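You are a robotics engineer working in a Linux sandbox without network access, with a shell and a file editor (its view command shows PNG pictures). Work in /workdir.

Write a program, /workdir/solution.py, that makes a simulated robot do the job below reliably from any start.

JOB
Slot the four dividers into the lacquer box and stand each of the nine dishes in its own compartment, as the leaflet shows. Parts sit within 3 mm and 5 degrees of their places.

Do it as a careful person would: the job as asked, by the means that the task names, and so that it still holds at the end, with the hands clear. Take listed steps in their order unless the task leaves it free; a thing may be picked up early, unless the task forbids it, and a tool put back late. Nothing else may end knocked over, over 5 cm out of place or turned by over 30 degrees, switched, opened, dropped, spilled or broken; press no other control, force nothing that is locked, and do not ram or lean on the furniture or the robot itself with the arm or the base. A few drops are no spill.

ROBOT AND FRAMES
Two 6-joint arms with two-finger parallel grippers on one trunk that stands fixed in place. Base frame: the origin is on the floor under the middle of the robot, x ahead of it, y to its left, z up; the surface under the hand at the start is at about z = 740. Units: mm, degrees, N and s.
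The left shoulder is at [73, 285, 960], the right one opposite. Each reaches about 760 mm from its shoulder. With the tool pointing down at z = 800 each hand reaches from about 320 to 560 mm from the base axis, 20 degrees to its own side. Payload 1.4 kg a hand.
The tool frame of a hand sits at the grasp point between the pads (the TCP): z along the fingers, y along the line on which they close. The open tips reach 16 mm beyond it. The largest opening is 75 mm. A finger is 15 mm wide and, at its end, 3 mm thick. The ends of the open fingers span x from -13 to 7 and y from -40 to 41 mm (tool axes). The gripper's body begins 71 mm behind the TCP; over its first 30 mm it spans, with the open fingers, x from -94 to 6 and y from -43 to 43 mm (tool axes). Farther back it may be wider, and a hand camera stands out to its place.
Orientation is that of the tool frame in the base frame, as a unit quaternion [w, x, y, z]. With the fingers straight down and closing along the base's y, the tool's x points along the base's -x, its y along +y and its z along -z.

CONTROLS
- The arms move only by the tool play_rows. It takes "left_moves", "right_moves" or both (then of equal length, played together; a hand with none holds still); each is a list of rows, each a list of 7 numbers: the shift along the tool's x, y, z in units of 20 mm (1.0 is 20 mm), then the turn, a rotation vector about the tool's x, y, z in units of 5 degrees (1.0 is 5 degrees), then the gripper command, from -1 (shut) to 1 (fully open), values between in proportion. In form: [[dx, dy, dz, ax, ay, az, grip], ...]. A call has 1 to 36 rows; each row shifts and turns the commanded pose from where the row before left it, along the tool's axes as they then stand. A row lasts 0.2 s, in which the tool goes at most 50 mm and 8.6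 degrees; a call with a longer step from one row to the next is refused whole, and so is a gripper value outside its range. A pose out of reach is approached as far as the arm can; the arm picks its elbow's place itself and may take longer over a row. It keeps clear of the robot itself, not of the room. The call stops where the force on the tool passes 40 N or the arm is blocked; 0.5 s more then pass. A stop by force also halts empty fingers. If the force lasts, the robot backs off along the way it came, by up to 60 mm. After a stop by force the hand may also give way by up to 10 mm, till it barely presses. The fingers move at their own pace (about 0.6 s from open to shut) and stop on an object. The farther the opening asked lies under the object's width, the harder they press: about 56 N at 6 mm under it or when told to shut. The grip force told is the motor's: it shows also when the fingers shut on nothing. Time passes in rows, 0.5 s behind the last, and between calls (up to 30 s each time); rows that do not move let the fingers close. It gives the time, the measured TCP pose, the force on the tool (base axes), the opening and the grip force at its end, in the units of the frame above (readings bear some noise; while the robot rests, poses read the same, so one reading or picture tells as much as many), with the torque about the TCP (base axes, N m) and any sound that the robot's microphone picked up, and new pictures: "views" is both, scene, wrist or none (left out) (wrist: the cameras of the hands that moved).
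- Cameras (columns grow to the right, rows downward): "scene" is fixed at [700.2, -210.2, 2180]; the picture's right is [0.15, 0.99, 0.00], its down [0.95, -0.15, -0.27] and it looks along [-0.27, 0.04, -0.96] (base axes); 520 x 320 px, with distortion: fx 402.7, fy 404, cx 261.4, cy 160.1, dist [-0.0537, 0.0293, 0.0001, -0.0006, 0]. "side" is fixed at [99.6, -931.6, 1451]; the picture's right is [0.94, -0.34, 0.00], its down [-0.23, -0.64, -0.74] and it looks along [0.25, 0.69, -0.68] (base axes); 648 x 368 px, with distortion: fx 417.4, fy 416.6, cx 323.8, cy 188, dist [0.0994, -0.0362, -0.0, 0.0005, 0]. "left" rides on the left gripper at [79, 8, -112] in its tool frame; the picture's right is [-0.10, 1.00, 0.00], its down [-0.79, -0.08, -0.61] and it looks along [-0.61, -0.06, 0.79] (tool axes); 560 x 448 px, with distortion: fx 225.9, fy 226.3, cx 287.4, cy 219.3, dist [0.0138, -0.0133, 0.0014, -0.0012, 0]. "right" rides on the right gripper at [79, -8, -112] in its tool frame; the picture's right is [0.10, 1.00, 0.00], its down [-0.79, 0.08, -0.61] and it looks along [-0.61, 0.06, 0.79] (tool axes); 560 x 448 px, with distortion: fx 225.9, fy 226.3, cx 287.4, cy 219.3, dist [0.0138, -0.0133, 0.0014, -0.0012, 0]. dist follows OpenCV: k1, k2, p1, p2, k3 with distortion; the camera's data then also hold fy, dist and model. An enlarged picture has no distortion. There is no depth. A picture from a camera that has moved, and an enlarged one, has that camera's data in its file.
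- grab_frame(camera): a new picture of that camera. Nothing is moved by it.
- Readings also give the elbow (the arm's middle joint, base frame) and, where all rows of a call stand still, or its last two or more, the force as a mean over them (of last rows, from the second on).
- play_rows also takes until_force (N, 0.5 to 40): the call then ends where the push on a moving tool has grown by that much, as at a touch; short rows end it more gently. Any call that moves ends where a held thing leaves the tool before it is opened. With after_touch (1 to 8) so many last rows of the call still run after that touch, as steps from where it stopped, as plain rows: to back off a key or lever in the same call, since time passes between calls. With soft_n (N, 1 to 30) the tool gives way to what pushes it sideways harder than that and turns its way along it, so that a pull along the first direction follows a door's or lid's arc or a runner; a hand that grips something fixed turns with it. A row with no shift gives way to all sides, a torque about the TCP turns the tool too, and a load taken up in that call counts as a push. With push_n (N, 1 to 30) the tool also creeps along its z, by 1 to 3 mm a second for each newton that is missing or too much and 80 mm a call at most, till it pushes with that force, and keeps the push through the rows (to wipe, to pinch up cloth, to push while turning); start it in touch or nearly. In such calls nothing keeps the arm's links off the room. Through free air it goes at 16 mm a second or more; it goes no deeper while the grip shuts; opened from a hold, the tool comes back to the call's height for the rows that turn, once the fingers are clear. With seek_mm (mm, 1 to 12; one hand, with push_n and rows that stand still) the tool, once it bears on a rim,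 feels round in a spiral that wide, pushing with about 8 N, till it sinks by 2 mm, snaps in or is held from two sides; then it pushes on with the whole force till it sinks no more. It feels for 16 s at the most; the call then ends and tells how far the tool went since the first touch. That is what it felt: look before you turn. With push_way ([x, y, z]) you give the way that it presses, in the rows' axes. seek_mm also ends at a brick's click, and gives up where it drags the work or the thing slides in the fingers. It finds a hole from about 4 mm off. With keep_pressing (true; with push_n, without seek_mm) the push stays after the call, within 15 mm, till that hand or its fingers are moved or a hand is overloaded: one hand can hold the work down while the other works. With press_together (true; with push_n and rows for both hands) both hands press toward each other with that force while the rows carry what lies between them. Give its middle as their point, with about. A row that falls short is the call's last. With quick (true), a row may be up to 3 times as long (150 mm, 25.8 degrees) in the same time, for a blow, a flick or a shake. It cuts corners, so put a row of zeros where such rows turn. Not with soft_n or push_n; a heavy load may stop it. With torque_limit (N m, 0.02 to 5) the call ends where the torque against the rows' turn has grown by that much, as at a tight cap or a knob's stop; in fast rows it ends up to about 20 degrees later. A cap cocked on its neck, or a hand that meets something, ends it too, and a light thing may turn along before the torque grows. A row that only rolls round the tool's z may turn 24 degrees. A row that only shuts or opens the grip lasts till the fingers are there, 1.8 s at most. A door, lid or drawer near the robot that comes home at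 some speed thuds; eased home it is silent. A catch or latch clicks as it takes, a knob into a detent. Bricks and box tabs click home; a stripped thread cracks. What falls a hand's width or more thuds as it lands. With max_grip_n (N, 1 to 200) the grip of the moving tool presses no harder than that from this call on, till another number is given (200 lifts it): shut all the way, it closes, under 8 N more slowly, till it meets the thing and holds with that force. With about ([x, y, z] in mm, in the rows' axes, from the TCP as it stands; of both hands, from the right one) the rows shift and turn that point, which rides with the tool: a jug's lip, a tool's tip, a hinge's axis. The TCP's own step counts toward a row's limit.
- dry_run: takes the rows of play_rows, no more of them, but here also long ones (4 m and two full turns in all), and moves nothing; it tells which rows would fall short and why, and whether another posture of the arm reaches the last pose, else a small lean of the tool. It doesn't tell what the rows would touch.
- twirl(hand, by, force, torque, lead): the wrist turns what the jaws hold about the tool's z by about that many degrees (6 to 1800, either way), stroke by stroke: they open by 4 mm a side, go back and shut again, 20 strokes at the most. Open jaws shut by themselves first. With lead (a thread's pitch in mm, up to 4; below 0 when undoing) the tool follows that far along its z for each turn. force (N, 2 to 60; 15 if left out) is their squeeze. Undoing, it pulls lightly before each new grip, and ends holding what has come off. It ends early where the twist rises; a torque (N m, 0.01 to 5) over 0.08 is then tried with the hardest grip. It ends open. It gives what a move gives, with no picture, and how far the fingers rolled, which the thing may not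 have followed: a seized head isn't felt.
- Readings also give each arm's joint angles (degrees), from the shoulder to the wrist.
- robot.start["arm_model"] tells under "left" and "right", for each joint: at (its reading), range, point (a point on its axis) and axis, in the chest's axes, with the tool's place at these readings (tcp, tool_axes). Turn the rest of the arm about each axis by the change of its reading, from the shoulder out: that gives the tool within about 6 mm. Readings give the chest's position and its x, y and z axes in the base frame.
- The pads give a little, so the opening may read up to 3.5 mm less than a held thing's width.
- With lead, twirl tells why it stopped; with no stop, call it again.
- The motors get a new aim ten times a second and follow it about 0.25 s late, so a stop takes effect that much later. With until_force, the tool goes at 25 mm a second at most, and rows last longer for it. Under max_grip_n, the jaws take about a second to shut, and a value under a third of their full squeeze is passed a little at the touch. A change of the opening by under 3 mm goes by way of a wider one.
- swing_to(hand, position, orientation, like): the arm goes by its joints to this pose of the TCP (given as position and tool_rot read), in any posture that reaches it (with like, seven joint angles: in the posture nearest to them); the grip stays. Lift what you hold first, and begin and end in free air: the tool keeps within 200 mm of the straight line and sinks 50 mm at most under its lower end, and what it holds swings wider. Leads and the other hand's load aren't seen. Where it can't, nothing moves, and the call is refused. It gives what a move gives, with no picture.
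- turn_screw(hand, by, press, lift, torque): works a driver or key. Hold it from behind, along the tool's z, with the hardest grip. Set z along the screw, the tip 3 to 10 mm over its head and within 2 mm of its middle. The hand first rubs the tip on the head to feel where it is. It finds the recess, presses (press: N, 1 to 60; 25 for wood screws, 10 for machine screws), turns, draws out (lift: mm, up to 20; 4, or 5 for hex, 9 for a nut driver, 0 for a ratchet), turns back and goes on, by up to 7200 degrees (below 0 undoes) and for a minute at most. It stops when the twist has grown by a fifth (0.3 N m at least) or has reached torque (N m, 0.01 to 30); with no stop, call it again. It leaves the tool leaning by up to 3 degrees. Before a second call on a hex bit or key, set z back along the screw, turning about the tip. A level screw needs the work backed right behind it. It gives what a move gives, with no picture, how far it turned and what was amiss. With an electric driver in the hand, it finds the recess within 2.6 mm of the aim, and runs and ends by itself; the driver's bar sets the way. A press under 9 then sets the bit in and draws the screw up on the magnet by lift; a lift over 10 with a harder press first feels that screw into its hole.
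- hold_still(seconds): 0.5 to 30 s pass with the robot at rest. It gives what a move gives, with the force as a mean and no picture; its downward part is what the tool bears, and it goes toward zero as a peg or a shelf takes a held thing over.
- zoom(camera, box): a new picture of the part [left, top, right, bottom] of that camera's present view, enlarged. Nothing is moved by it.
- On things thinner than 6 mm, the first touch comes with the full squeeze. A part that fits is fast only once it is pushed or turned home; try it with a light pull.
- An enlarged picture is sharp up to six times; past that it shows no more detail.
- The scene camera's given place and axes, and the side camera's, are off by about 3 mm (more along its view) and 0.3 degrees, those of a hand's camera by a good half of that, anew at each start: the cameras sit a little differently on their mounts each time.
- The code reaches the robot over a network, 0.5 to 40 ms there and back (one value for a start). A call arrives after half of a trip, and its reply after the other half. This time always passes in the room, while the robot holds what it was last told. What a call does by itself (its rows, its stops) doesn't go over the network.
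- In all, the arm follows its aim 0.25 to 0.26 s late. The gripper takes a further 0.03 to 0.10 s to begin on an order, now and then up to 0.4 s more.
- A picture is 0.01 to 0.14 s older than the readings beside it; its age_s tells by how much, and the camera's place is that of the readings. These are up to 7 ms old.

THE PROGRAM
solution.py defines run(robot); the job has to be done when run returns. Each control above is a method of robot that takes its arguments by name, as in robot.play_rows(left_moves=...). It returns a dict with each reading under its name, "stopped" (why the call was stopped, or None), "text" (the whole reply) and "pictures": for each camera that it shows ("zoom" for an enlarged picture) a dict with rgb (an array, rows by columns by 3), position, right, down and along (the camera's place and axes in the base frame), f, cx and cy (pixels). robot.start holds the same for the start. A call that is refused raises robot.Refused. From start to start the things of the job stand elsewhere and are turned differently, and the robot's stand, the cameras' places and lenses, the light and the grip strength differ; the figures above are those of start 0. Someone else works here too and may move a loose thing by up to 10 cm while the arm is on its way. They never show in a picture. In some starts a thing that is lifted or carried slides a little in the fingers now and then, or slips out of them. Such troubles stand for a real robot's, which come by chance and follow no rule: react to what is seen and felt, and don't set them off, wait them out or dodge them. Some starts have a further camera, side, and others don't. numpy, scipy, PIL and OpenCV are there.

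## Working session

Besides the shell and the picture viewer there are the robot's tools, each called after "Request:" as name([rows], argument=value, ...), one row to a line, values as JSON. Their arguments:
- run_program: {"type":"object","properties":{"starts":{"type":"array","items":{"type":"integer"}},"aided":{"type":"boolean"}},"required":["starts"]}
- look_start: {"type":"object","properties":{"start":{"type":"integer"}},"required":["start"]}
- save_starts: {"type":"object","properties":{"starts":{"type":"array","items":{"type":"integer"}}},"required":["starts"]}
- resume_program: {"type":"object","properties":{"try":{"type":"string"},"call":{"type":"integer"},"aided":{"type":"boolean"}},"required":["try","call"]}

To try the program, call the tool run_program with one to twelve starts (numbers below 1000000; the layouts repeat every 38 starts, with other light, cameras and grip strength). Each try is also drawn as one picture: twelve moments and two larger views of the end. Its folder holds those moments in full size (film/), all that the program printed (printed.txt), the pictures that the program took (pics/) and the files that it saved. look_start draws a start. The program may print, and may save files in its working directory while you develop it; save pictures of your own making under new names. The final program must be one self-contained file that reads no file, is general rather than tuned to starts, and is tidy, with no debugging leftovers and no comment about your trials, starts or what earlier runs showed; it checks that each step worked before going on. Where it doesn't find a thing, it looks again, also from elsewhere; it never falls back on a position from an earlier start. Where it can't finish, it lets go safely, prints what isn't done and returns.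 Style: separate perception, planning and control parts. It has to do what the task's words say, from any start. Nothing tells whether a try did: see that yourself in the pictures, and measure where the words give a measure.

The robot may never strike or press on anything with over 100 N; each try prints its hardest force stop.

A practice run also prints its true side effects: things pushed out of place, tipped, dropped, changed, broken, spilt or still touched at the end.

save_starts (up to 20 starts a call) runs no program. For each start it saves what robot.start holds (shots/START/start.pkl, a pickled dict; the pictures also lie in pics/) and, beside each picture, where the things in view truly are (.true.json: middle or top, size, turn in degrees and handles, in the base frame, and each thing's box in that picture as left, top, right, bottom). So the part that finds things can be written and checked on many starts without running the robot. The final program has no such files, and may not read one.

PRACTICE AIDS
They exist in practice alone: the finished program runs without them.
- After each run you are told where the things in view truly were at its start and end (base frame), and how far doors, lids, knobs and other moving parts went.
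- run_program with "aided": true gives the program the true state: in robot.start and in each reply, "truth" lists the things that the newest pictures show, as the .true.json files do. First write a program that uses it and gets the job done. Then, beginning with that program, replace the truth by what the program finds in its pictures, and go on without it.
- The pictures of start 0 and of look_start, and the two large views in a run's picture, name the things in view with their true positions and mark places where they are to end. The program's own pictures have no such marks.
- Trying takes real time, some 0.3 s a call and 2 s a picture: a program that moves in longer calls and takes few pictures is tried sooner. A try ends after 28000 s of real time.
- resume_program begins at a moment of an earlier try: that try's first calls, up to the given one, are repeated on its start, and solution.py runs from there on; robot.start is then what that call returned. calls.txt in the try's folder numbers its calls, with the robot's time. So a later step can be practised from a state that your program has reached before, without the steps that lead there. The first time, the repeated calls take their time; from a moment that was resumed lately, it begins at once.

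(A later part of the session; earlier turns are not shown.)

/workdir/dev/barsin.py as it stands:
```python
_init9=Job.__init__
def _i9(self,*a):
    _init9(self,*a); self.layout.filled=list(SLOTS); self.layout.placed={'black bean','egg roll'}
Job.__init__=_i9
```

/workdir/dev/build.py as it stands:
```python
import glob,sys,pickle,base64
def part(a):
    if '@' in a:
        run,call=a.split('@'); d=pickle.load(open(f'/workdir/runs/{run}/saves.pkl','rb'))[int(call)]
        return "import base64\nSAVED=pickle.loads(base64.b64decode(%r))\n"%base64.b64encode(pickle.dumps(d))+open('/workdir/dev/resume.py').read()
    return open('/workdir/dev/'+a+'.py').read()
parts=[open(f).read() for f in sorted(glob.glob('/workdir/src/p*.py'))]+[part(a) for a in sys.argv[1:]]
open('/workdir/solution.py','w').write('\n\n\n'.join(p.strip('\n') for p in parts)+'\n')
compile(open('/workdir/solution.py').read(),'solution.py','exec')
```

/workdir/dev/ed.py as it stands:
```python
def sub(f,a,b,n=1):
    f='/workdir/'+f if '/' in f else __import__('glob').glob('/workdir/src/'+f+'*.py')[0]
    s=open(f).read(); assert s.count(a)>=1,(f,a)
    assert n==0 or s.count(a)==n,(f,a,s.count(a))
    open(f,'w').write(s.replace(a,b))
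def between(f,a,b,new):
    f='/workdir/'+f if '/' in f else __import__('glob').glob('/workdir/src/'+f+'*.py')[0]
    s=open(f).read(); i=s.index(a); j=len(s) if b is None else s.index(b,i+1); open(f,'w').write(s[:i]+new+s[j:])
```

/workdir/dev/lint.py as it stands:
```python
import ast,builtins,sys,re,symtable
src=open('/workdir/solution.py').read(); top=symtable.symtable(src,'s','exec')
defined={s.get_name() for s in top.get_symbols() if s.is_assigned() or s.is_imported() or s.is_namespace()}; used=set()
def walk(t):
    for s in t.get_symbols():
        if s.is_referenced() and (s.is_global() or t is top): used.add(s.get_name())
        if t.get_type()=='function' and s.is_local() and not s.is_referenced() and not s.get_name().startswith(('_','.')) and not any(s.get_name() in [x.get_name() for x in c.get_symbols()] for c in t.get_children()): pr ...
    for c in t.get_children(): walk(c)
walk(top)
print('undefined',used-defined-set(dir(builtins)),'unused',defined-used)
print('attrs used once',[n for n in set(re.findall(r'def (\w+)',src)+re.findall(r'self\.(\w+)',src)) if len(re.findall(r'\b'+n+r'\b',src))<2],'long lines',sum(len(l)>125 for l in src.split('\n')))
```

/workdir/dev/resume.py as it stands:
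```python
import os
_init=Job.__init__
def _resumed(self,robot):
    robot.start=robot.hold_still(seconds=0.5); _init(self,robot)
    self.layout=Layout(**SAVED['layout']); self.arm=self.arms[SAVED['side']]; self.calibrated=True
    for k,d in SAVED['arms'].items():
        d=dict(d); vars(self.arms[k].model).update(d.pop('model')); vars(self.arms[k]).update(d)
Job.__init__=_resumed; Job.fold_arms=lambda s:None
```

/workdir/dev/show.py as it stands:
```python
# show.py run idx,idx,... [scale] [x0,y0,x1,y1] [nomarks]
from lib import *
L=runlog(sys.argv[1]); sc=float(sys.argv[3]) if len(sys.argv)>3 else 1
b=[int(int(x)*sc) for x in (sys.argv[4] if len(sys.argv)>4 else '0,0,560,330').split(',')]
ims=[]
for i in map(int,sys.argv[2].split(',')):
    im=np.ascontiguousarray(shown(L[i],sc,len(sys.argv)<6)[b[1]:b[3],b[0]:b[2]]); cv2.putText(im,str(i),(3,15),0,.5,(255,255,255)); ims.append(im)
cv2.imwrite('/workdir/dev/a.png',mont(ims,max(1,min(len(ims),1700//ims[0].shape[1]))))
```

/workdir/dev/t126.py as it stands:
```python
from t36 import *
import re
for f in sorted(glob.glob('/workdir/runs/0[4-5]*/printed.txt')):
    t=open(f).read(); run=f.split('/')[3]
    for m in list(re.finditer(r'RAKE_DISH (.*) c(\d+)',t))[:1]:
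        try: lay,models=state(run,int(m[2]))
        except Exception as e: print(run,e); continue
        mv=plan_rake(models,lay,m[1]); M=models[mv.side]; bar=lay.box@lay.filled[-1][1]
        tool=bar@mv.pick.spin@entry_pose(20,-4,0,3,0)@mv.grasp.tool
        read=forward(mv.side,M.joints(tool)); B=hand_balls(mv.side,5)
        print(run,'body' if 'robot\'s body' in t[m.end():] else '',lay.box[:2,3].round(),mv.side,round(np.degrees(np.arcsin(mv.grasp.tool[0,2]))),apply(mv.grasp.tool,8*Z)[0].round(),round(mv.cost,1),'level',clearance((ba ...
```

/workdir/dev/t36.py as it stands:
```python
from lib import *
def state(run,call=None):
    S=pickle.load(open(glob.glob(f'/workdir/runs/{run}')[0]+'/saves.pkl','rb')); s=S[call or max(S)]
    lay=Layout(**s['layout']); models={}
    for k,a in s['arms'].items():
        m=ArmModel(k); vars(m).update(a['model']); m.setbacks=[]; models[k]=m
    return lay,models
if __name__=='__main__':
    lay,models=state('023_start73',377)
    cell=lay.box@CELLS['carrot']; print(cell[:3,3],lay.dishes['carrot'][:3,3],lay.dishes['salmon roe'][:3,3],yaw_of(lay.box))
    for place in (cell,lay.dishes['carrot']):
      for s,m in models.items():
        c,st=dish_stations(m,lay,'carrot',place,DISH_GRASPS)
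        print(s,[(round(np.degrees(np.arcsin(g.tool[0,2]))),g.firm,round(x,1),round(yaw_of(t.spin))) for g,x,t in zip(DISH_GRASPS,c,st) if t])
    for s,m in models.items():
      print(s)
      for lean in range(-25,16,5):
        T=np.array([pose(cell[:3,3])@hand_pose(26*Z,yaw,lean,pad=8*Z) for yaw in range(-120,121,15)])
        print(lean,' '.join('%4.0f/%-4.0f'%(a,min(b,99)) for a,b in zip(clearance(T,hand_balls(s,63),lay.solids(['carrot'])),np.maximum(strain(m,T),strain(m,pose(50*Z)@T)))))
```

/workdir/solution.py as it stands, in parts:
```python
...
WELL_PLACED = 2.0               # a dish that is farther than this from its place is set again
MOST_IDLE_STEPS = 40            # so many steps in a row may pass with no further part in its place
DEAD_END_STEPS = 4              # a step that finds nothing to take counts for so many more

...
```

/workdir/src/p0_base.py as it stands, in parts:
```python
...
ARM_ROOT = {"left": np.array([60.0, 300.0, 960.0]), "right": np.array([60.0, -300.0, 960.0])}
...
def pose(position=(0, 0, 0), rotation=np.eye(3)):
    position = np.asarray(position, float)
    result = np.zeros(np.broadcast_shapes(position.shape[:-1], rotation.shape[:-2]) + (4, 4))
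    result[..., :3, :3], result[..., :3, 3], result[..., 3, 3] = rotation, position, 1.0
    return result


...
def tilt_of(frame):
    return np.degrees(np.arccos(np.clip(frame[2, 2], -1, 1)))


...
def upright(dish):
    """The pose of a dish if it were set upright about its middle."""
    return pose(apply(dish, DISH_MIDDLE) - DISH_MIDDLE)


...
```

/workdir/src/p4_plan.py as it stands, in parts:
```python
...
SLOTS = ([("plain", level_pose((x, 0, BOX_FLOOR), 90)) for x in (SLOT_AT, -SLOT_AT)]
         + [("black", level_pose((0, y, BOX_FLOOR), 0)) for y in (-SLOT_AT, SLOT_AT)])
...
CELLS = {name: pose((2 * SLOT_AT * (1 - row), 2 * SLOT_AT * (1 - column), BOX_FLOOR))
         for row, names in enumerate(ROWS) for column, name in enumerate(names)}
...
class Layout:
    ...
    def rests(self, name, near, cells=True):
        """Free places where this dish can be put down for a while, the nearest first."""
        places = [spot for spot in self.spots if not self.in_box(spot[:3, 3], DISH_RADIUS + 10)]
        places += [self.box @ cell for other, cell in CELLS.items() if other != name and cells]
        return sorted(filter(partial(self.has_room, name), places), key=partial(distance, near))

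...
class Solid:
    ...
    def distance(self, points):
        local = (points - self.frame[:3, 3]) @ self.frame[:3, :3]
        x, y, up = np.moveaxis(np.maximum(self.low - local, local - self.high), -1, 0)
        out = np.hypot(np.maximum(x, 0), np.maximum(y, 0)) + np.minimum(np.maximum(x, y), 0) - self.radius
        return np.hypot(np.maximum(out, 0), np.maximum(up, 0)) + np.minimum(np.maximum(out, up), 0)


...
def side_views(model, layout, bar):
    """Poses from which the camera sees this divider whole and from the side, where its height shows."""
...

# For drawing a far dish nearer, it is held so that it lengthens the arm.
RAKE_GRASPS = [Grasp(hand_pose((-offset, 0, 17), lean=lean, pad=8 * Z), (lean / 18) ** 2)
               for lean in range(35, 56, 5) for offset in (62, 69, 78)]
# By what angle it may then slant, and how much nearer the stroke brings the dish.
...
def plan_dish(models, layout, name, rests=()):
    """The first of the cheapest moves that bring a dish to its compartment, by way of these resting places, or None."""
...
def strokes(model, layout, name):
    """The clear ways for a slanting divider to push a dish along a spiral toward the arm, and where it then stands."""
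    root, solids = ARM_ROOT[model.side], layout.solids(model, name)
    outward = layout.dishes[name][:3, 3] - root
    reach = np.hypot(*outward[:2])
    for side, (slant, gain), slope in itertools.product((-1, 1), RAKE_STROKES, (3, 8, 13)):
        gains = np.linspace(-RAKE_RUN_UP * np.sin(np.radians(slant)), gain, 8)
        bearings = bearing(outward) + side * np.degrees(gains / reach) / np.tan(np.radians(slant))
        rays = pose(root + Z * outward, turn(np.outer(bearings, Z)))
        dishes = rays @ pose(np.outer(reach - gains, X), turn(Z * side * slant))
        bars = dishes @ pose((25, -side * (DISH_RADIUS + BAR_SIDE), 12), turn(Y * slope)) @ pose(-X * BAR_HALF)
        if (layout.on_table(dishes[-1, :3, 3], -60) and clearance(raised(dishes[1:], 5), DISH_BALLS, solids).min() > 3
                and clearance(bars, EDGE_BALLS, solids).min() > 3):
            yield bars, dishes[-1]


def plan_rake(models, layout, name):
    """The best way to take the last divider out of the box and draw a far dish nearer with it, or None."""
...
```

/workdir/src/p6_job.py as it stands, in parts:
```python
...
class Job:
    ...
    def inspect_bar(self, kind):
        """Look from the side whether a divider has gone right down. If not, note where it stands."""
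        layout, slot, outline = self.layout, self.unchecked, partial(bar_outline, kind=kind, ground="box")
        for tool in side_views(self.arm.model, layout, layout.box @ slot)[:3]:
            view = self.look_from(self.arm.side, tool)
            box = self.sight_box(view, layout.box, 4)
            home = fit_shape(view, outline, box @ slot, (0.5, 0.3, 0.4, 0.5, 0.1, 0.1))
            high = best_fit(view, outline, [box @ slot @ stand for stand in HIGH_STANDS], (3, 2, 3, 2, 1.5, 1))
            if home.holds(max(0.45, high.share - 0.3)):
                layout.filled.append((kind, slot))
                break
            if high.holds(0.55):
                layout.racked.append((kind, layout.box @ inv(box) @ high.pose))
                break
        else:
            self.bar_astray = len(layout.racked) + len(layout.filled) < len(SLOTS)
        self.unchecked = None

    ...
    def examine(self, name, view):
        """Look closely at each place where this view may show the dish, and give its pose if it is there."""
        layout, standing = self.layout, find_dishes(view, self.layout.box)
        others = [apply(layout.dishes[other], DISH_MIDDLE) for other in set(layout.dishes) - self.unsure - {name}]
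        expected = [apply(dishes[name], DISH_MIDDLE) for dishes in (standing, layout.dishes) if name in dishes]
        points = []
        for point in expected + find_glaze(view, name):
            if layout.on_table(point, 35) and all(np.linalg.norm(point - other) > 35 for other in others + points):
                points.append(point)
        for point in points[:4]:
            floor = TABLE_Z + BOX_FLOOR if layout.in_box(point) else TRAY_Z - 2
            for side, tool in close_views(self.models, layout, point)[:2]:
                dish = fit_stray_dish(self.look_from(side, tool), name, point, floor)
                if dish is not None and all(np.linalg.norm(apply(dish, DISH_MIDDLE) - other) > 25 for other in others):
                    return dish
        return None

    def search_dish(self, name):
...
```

View /workdir/dev/a.png

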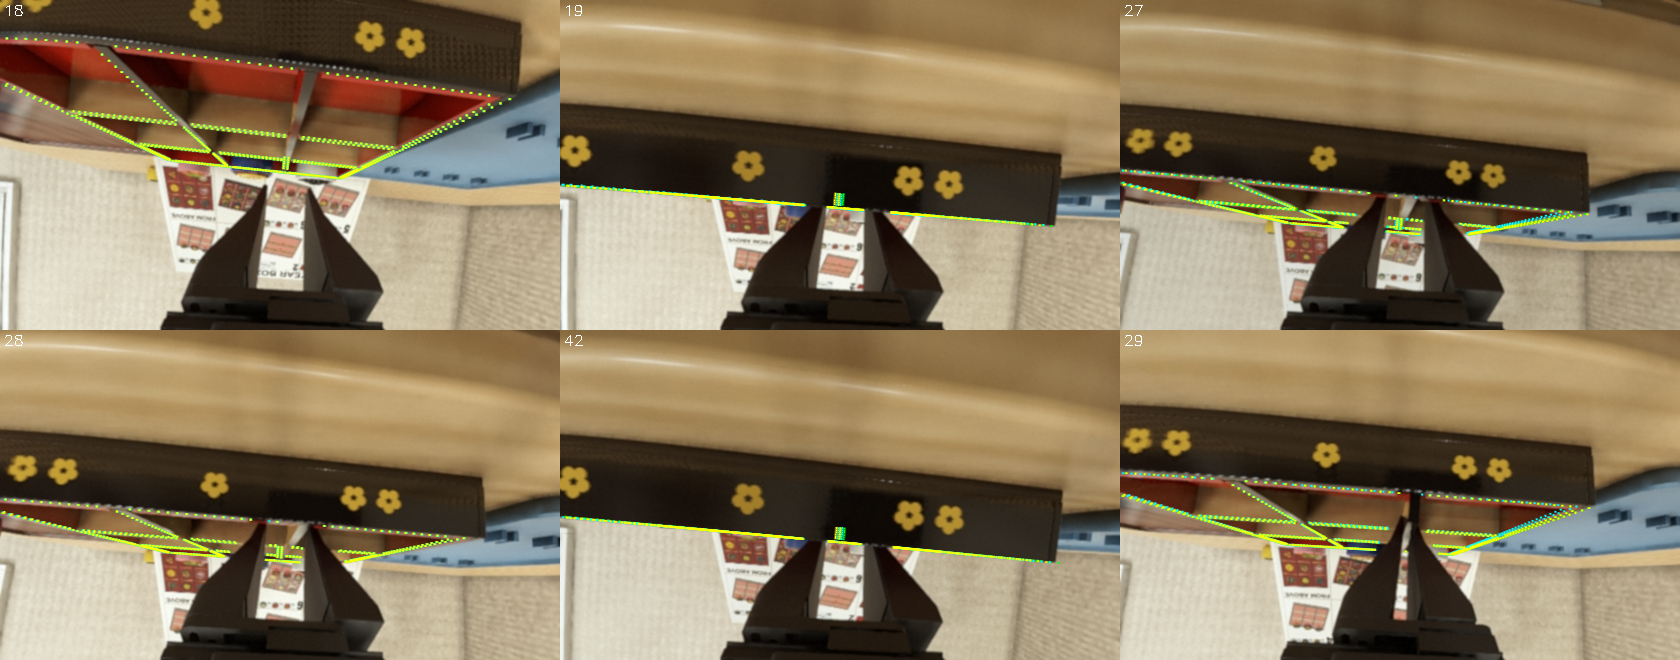

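```bash
cd /workdir/dev; cat > /tmp/e.py <<'E'
from ed import *
sub('p4','''# For drawing a far dish nearer, it is held so that it lengthens the arm.
''','''# For drawing a far dish nearer, it is held so that it lengthens the arm, with the camera still above the box's rim.
''')
sub('p4','for lean in range(35, 56, 5) for offset in (62, 69, 78)]','for lean in range(35, 51, 5) for offset in (62, 69, 78)]')
sub('p6','''        for tool in side_views(self.arm.model, layout, layout.box @ slot)[:3]:
''','''        layout.racked = [(other, bar) for other, bar in layout.racked if distance(bar, layout.box @ slot) > 1]
        for tool in side_views(self.arm.model, layout, layout.box @ slot)[:3]:
''')
E
PYTHONPATH=. python3 /tmp/e.py; python3 t126.py > /tmp/after.txt 2>&1 & 
cat > t129.py <<'E'
from t36 import *
for call,xy in ((62,None),(174,None),(174,(800,-560)),(174,(830,-420))):
    lay,models=state('064_start237',call); lay.racked=[]; lay.filled=list(SLOTS)
    if xy: lay.dishes['kelp roll']=pose((*xy,742))
    print(lay.dishes['kelp roll'][:3,3], lay.leaflet[:2,3])
    for k in range(7):
        t0=time.time()
        if plan_dish(models,lay,'kelp roll',lay.rests('kelp roll',lay.dishes['kelp roll'])[:8]): print('   pinch'); break
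        mv=plan_rake(models,lay,'kelp roll')
        if not mv: print('   none'); break
        print('  ',mv.stopover[:2,3].round(),round(np.hypot(*(mv.stopover[:2,3]-ARM_ROOT['right'][:2]))),round(mv.cost,1),round(np.degrees(np.arcsin(mv.grasp.tool[0,2]))),round(time.time()-t0,1))
        lay.dishes['kelp roll']=mv.stopover
E
python3 t129.py; wait; diff /tmp/before.txt /tmp/after.txt; cut -c1-60 /tmp/after.txt
```

```text
[ 841.8  -379.46  742.  ] [654.03 -84.75]
   [ 818. -491.] 782 829.4 45 1.5
   [ 798. -379.] 742 30.5 50 2.0
   pinch
[ 840.3  -486.42  783.49] [654.03 -84.75]
   [ 779. -582.] 772 804.5 50 1.5
   [ 780. -432.] 732 23.4 45 1.4
   pinch
[ 800. -560.  742.] [654.03 -84.75]
   [ 809. -391.] 754 808.8 50 1.1
   [ 712. -592.] 714 20.5 45 1.7
   pinch
[ 830. -420.  742.] [654.03 -84.75]
   [ 758. -573.] 749 798.2 45 1.5
   [ 772. -405.] 719 21.6 45 1.2
   pinch
042_start72  [501. -40.] right 40 -78.0 25.1 level [50.] rea
043_start120  [416. -35.] right 45 -69.0 20.9 level [35.23] 
043_start34  [507. -43.] right 40 -78.0 24.7 level [50.] rea
043_start50  [450.  -2.] right 35 -78.0 15.6 level [39.64] r
043_start62  [436. -59.] right 40 -78.0 10.6 level [28.19] r
043_start66  [397. -44.] right 45 -69.0 28.8 level [27.01] r
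043_start72  [501. -40.] right 40 -78.0 24.8 level [50.] rea
044_start110  [504. -49.] right 40 -78.0 25.1 level [50.] re
044_start120  [416. -35.] right 45 -69.0 20.7 level [35.16] 
044_start34  [507. -43.] right 40 -78.0 24.5 level [50.] rea
044_start66  [397. -44.] right 45 -69.0 28.6 level [27.11] r
044_start72  [501. -40.] right 40 -78.0 24.7 level [50.] rea
044_start82  [410. -44.] right 45 -69.0 21.1 level [35.08] r
045_start148  [500. -40.] right 40 -78.0 23.7 level [50.] re
045_start158  [417. -36.] right 50 -69.0 20.7 level [33.53] 
050_start186  [511. -47.] right 40 -78.0 25.7 level [50.] re
051_start186  [511. -47.] right 40 -78.0 26.0 level [50.] re
051_start196  [411. -41.] right 50 -69.0 25.2 level [33.09] 
059_start197 body [421.   3.] right 35 -69.0 12.5 level [19.
```

```bash
cd /workdir/dev; grep -n "def upright" -A5 ../src/p*.py; sed -n '153,157p;181,185p;210,214p;371,373p' ../runs/064_start237/printed.txt | cut -c1-150; python3 - <<'E'
from t36 import *
for call in (174,210,247,285,344,404):
    lay,models=state('064_start237',call); d=lay.dishes['kelp roll']; print(call,d[:3,3],tilt_of(d),upright(d)[:3,3])
E
python3 show.py 064_start237 30,40 1.5
```

```text
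../src/p0_base.py:114:def upright(dish):
../src/p0_base.py-115-    """The pose of a dish if it were set upright about its middle."""
../src/p0_base.py-116-    return pose(apply(dish, DISH_MIDDLE) - DISH_MIDDLE)
../src/p0_base.py-117-
../src/p0_base.py-118-
../src/p0_base.py-119-def unit(vectors):
EXAMINE kelp roll c172
 STRAY #40 kelp roll [ 824.21 -481.01  768.  ] (array([ 839.78, -487.02,  763.51]), 178, array([-0.03, -0.03, -1.  ])) None None
 PLAN None
 PLAN None
 PLAN rake spin 0 right lean 55 cost 806.4 firm 1 yaw 0 at [-62.   0.  17.] via [ 818.63 -374.22  783.49] (array([ 751.65, -537.59,  801.69,  735.25, 
EXAMINE kelp roll c208
 STRAY #46 kelp roll [ 824.22 -481.01  768.  ] (array([ 836.64, -485.73,  764.94]), 178, array([-0.03, -0.04, -1.  ])) None None
 PLAN None
 PLAN None
 PLAN rake spin 0 right lean 55 cost 805.6 firm 1 yaw 0 at [-62.   0.  17.] via [ 767.16 -575.34  784.92] (array([ 781.13, -399.36,  803.13,  715.61, 
EXAMINE kelp roll c245
 STRAY #52 kelp roll [ 824.21 -481.01  768.  ] (array([ 839.89, -486.68,  762.23]), 178, array([-0.04, -0.02, -1.  ])) None None
 PLAN None
 PLAN None
 PLAN rake spin 0 right lean 55 cost 815.8 firm 1 yaw 0 at [-62.   0.  17.] via [ 818.93 -374.04  782.21] (array([ 751.99, -537.43,  800.41,  735.56, 
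EXAMINE kelp roll c402
 STRAY #85 kelp roll [ 824.21 -481.01  768.  ] (array([ 838.94, -487.55,  763.01]), 178, array([-0.02, -0.01, -1.  ])) None None
 PLAN spin 0 right lean 10 cost 7.1 firm 1 yaw -50 at [ 0.  0. 26.] via None
174 [ 840.3  -486.42  783.49] 177.72008795254874 [ 839.63 -487.21  731.51]
210 [ 837.15 -485.03  784.92] 177.5220452311931 [ 836.49 -485.94  732.95]
247 [ 840.63 -486.24  782.21] 177.54170449386785 [ 839.67 -486.81  730.23]
285 [ 838.46 -484.79  784.69] 178.0603826216598 [ 837.8  -485.37  732.7 ]
344 [ 841.3  -488.41  784.63] 177.5921540301481 [ 840.33 -488.92  732.66]
404 [ 839.43 -487.27  783.  ] 178.37425602614357 [ 838.79 -487.64  731.01]
```

View /workdir/dev/a.png

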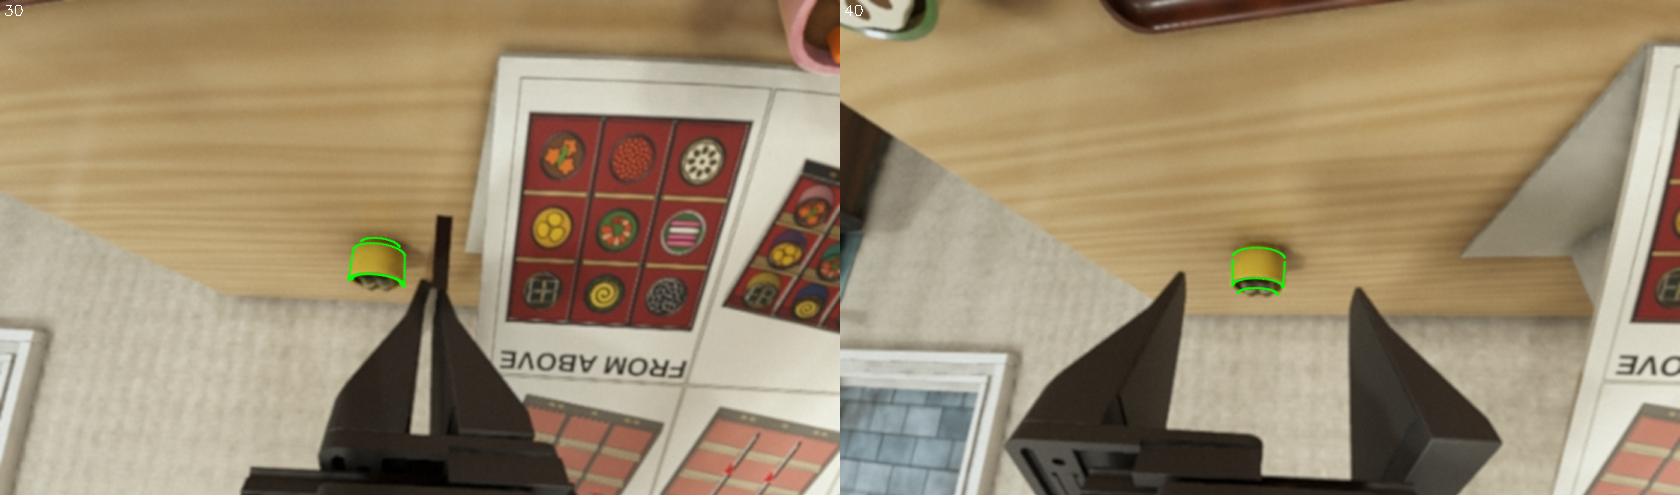

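```bash
cd /workdir/dev; cat > /tmp/e.py <<'E'
from ed import *
sub('p6','''> 25 for other in others):
                    return dish
''','''> 25 for other in others):
                    face_up = name in standing and distance(standing[name], upright(dish)) < 30
                    return standing[name] if face_up and tilt_of(dish) > 150 else dish
''')
sub('p6','''        """Look closely at each place where this view may show the dish, and give its pose if it is there."""
''','''        """Look closely at each place where this view may show the dish, and give its pose if it is there.

        Side on, its food may pass for its foot, so one whose food shows from above is not taken to be upside down.
        """
''')
sub('p4','outward = layout.dishes[name][:3, 3] - root','outward = upright(layout.dishes[name])[:3, 3] - root')
E
PYTHONPATH=. python3 /tmp/e.py; cat >> barsin.py <<'E'
_next9=Job.next_step
def _n9(self):
    if 'kelp roll' in self.layout.placed or len(self.fetched)>6 or len(set(self.fetched))>1: self.layout.placed=set(CELLS); Job.undone=lambda s:[]
    return _next9(self)
Job.next_step=_n9
E
cd ..; python3 dev/build.py trace barsin
```

```text
(no output)
```

Request:
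resume_program(try="062_start237", call=232)

```text
start 237: the program ran to its end; ended at 1505 s after 541 calls; force stops 0; side effects: none; picture: runs/065_start237/film.png
truly, at the start (base frame, mm): lacquer box middle [420.0, -95.0, 755.0], turned -90.0 degrees; plain divider middle [468.0, 215.0, 755.0], turned -3.0 degrees; black divider middle [471.0, 264.0, 755.0], turned -3.0 degrees; plain divider middle [463.0, 115.0, 755.0], turned -3.0 degrees; black divider middle [466.0, 165.0, 755.0], turned -3.0 degrees; black bean dish middle [384.0, -456.0, 764.0], turned -151.0 degrees; egg roll dish middle [554.0, -432.0, 764.0], turned -46.0 degrees; kelp roll dish middle [755.0, -364.0, 760.0], turned 178.0 degrees; fish cake dish middle [432.0, -586.0, 760.0], turned 39.0 degrees; prawn dish middle [339.0, -366.0, 764.0], turned -129.0 degrees; chestnut dish middle [445.0, -378.0, 764.0], turned 74.0 degrees; lotus root dish middle [572.0, -551.0, 760.0], turned 117.0 degrees; salmon roe dish middle [340.0, -286.0, 764.0], turned -106.0 degrees; carrot dish middle [602.0, -203.0, 760.0], turned 9.0 degrees; serving tray middle [465.0, -375.0, 746.0], turned -90.0 degrees; divider tray middle [467.0, 190.0, 746.0], turned -93.0 degrees
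truly, at the end (base frame, mm): lacquer box middle [420.0, -96.0, 755.0], turned -90.0 degrees; plain divider middle [459.0, -96.0, 758.0], turned -90.0 degrees; black divider middle [420.0, -136.0, 758.0], turned 0.0 degrees; plain divider middle [380.0, -97.0, 758.0], turned -90.0 degrees; black divider middle [419.0, -57.0, 758.0], turned 0.0 degrees; black bean dish middle [500.0, -16.0, 767.0], turned -79.0 degrees; egg roll dish middle [498.0, -97.0, 767.0], turned 14.0 degrees; kelp roll dish middle [579.0, -448.0, 764.0], turned -162.0 degrees; fish cake dish middle [432.0, -586.0, 760.0], turned 39.0 degrees; prawn dish middle [339.0, -366.0, 764.0], turned -129.0 degrees; chestnut dish middle [445.0, -378.0, 764.0], turned 74.0 degrees; lotus root dish middle [572.0, -551.0, 760.0], turned 117.0 degrees; salmon roe dish middle [340.0, -286.0, 764.0], turned -106.0 degrees; carrot dish middle [602.0, -203.0, 760.0], turned 9.0 degrees; divider tray middle [467.0, 190.0, 746.0], turned -93.0 degrees
```

```bash
cd /workdir; grep "^[A-Z]\|PLAN [rs]\|STRAY" runs/065_start237/printed.txt | grep -v "^CAL\|^EXAM\|^Setback" | cut -c1-125
```

```text
SURVEY #0 c15 box [420.03 -91.79] -0.0 bars 0 + 4 dishes 9 placed 2 leaflet True |egg [-0.8 -1.9] |blac[1.  0.1]
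SURVEY #17 c62 box [420.03 -91.79] -0.0 bars 0 + 4 dishes 9 placed 2 leaflet True |egg [-0.8 -1.9] |blac[1.  0.1]
 PLAN rake spin 0 right lean 45 cost 829.4 firm 1 yaw 0 at [-78.   0.  17.] via [ 818.09 -491.19  742.  ] (array([ 754.22, -3
RAKE_DISH kelp roll c62
DELIVER_BAR black c85
TROUBLE c105 the right arm was stopped: row 1 (row 1: the arm would meet the robot's body; short by 5.0 mm and 1. [334. -52. 
SURVEY #29 c119 box [420.03 -92.71] 0.2 bars 0 + 3 dishes 9 placed 2 leaflet True |egg [-0.8 -1.7] |blac[1.1 0.3]
DELIVER_BAR black c119
INSPECT_BAR black c141
SEARCH_DISH kelp roll c143
 STRAY #39 kelp roll [ 823.89 -483.53  768.  ] (array([ 838.68, -489.18,  764.49]), 178, array([-0.02, -0.03, -1.  ])) None N
 PLAN rake spin 0 right lean 50 cost 36.5 firm 1 yaw 0 at [-62.   0.  17.] via [ 802.21 -371.39  742.  ] (array([ 735.17, -53
RAKE_DISH kelp roll c157
DELIVER_BAR black c180
PUT_ASIDE
TROUBLE c218 the black divider does not go into its slot [352. -54. 853.] 14.0
SURVEY #59 c232 box [420.1  -93.02] 0.3 bars 0 + 3 dishes 9 placed 2 leaflet True |egg [-0.9 -1.6] |blac[1.  0.4]
INSPECT_BAR black c232
FETCH_BAR black c235
 PLAN spin 0 right lean 5 cost 1.3 firm 1 yaw 0 at [-69.   0.  17.] via None
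DELIVER_BAR black c249
INSPECT_BAR black c277
SEARCH_DISH kelp roll c279
 STRAY #77 kelp roll [ 805.44 -385.46  768.  ] (array([ 809.58, -387.19,  763.34]), 4, array([0.06, 0.01, 1.  ])) None None
 PLAN rake spin 0 right lean 45 cost 30.1 firm 1 yaw 0 at [-69.   0.  17.] via [ 713.99 -589.03  743.33] (array([ 734.29, -32
RAKE_DISH kelp roll c294
TROUBLE c306 the right arm has no clear way [340. -56. 840.] 4.3
SURVEY #82 c320 box [420.04 -93.41] 0.4 bars 0 + 3 dishes 9 placed 2 leaflet True |egg [-0.8 -1.6] |blac[1.  0.4]
DELIVER_BAR black c320
INSPECT_BAR black c337
 PLAN rake spin 0 right lean 35 cost 24.2 firm 1 yaw 0 at [-69.   0.  17.] via [ 774.19 -494.95  742.  ] (array([ 721.46, -32
RAKE_DISH kelp roll c339
DELIVER_BAR black c359
INSPECT_BAR black c388
SEARCH_DISH kelp roll c390
 STRAY #104 kelp roll [ 774.79 -490.01  768.  ] (array([ 779.43, -493.14,  762.81]), 5, array([ 0.08, -0.01,  1.  ])) None No
 PLAN spin 0 right lean 64 cost 44.4 firm 0 yaw -19 at [-9.88  0.   39.2 ] via [ 676. -452.  742.]
FETCH_DISH kelp roll c404
TROUBLE c427 the fingers do not get far enough round the kelp roll dish [ 770. -488.  794.] 63.2
SURVEY #109 c441 box [419.99 -93.32] 0.4 bars 0 + 4 dishes 9 placed 2 leaflet True |egg [-0.9 -1.7] |blac[1.  0.3]
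SEARCH_DISH kelp roll c441
 STRAY #111 kelp roll [ 774.79 -490.01  768.  ] (array([ 780.02, -492.69,  762.43]), 5, array([ 0.09, -0.01,  1.  ])) None No
 PLAN spin 0 right lean 64 cost 45.5 firm 0 yaw -9 at [-9.88  0.   39.2 ] via [ 676. -448.  742.]
 PLAN rake spin 0 right lean 35 cost 19.9 firm 1 yaw 0 at [-69.   0.  17.] via [ 716.12 -586.35  742.41] (array([ 719.4 , -41
RAKE_DISH kelp roll c453
DELIVER_BAR black c473
INSPECT_BAR black c488
SEARCH_DISH kelp roll c490
 STRAY #124 kelp roll [ 714.81 -582.69  768.  ] (array([ 717.18, -586.86,  763.81]), 5, array([ 0.08, -0.02,  1.  ])) None No
 PLAN spin 0 right lean 62 cost 32.9 firm 0 yaw -40 at [-3.66  0.   36.4 ] via [ 576. -444.  742.]
FETCH_DISH kelp roll c504
DELIVER_DISH kelp roll c520
SURVEY #130 c541 box [419.88 -93.25] 0.4 bars 0 + 4 dishes 9 placed 2 leaflet True |egg [-0.8 -1.8] |blac[1.1 0.3]
All dividers and dishes are in their places.
```

```bash
cd /workdir/dev; cat > /tmp/e.py <<'E'
from ed import *
sub('p6','MOST_IDLE_STEPS = 40','MOST_IDLE_STEPS = 50')
sub('p6','DEAD_END_STEPS = 4 ','DEAD_END_STEPS = 6 ')
E
PYTHONPATH=. python3 /tmp/e.py; cd ..; cp -r src dev/src_bak_0840; python3 dev/build.py; python3 dev/lint.py | tail -2; diff dev/solution_0700.py solution.py; grep -n "print(\|open(\|pickle\|truth" solution.py
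```

```text
undefined set() unused {'run'}
attrs used once [] long lines 0
918a919,922
>     def beside_leaflet(self, place):
>         """Whether a divider has room between the leaflet's edge and a dish at this place."""
>         return self.leaflet is None or abs((inv(self.leaflet) @ place)[1, 3]) > LEAFLET_HALF + 70
> 
1186c1190
< # For drawing a far dish nearer, it is held so that it lengthens the arm.
---
> # For drawing a far dish nearer, it is held so that it lengthens the arm, with the camera still above the box's rim.
1188c1192,1194
<                for lean in range(35, 56, 5) for offset in (62, 69, 78)]
---
>                for lean in range(35, 51, 5) for offset in (62, 69, 78)]
> # By what angle it may then slant, and how much nearer the stroke brings the dish.
> RAKE_STROKES = [(2, 4), (5, 10), *itertools.product(range(10, 36, 5), (20, 30, 40))]
1344c1350
<     outward = layout.dishes[name][:3, 3] - root
---
>     outward = upright(layout.dishes[name])[:3, 3] - root
1346c1352
<     for side, slant, gain, slope in itertools.product((-1, 1), range(10, 36, 5), (20, 30, 40), (3, 8, 13)):
---
>     for side, (slant, gain), slope in itertools.product((-1, 1), RAKE_STROKES, (3, 8, 13)):
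1371a1378,1379
>                 if np.isinf(afterwards) and layout.beside_leaflet(place):     # it will take a further stroke
>                     afterwards = distance(place, pose(ARM_ROOT[side]))
1631,1632c1639,1640
< MOST_IDLE_STEPS = 40            # so many steps in a row may pass with no further part in its place
< DEAD_END_STEPS = 4              # a step that finds nothing to take counts for so many more
---
> MOST_IDLE_STEPS = 50            # so many steps in a row may pass with no further part in its place
> DEAD_END_STEPS = 6              # a step that finds nothing to take counts for so many more
2050a2059
>         layout.racked = [(other, bar) for other, bar in layout.racked if distance(bar, layout.box @ slot) > 1]
2100c2109,2112
<         """Look closely at each place where this view may show the dish, and give its pose if it is there."""
---
>         """Look closely at each place where this view may show the dish, and give its pose if it is there.
> 
>         Side on, its food may pass for its foot, so one whose food shows from above is not taken to be upside down.
>         """
2113c2125,2126
<                     return dish
---
>                     face_up = name in standing and distance(standing[name], upright(dish)) < 30
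>                     return standing[name] if face_up and tilt_of(dish) > 150 else dish
2315:                print(f"Setback: {trouble}")
2332:                print(f"Setback: {trouble}")
2342:    print(f"Not in place: {undone}" if undone else "All dividers and dishes are in their places.")
```

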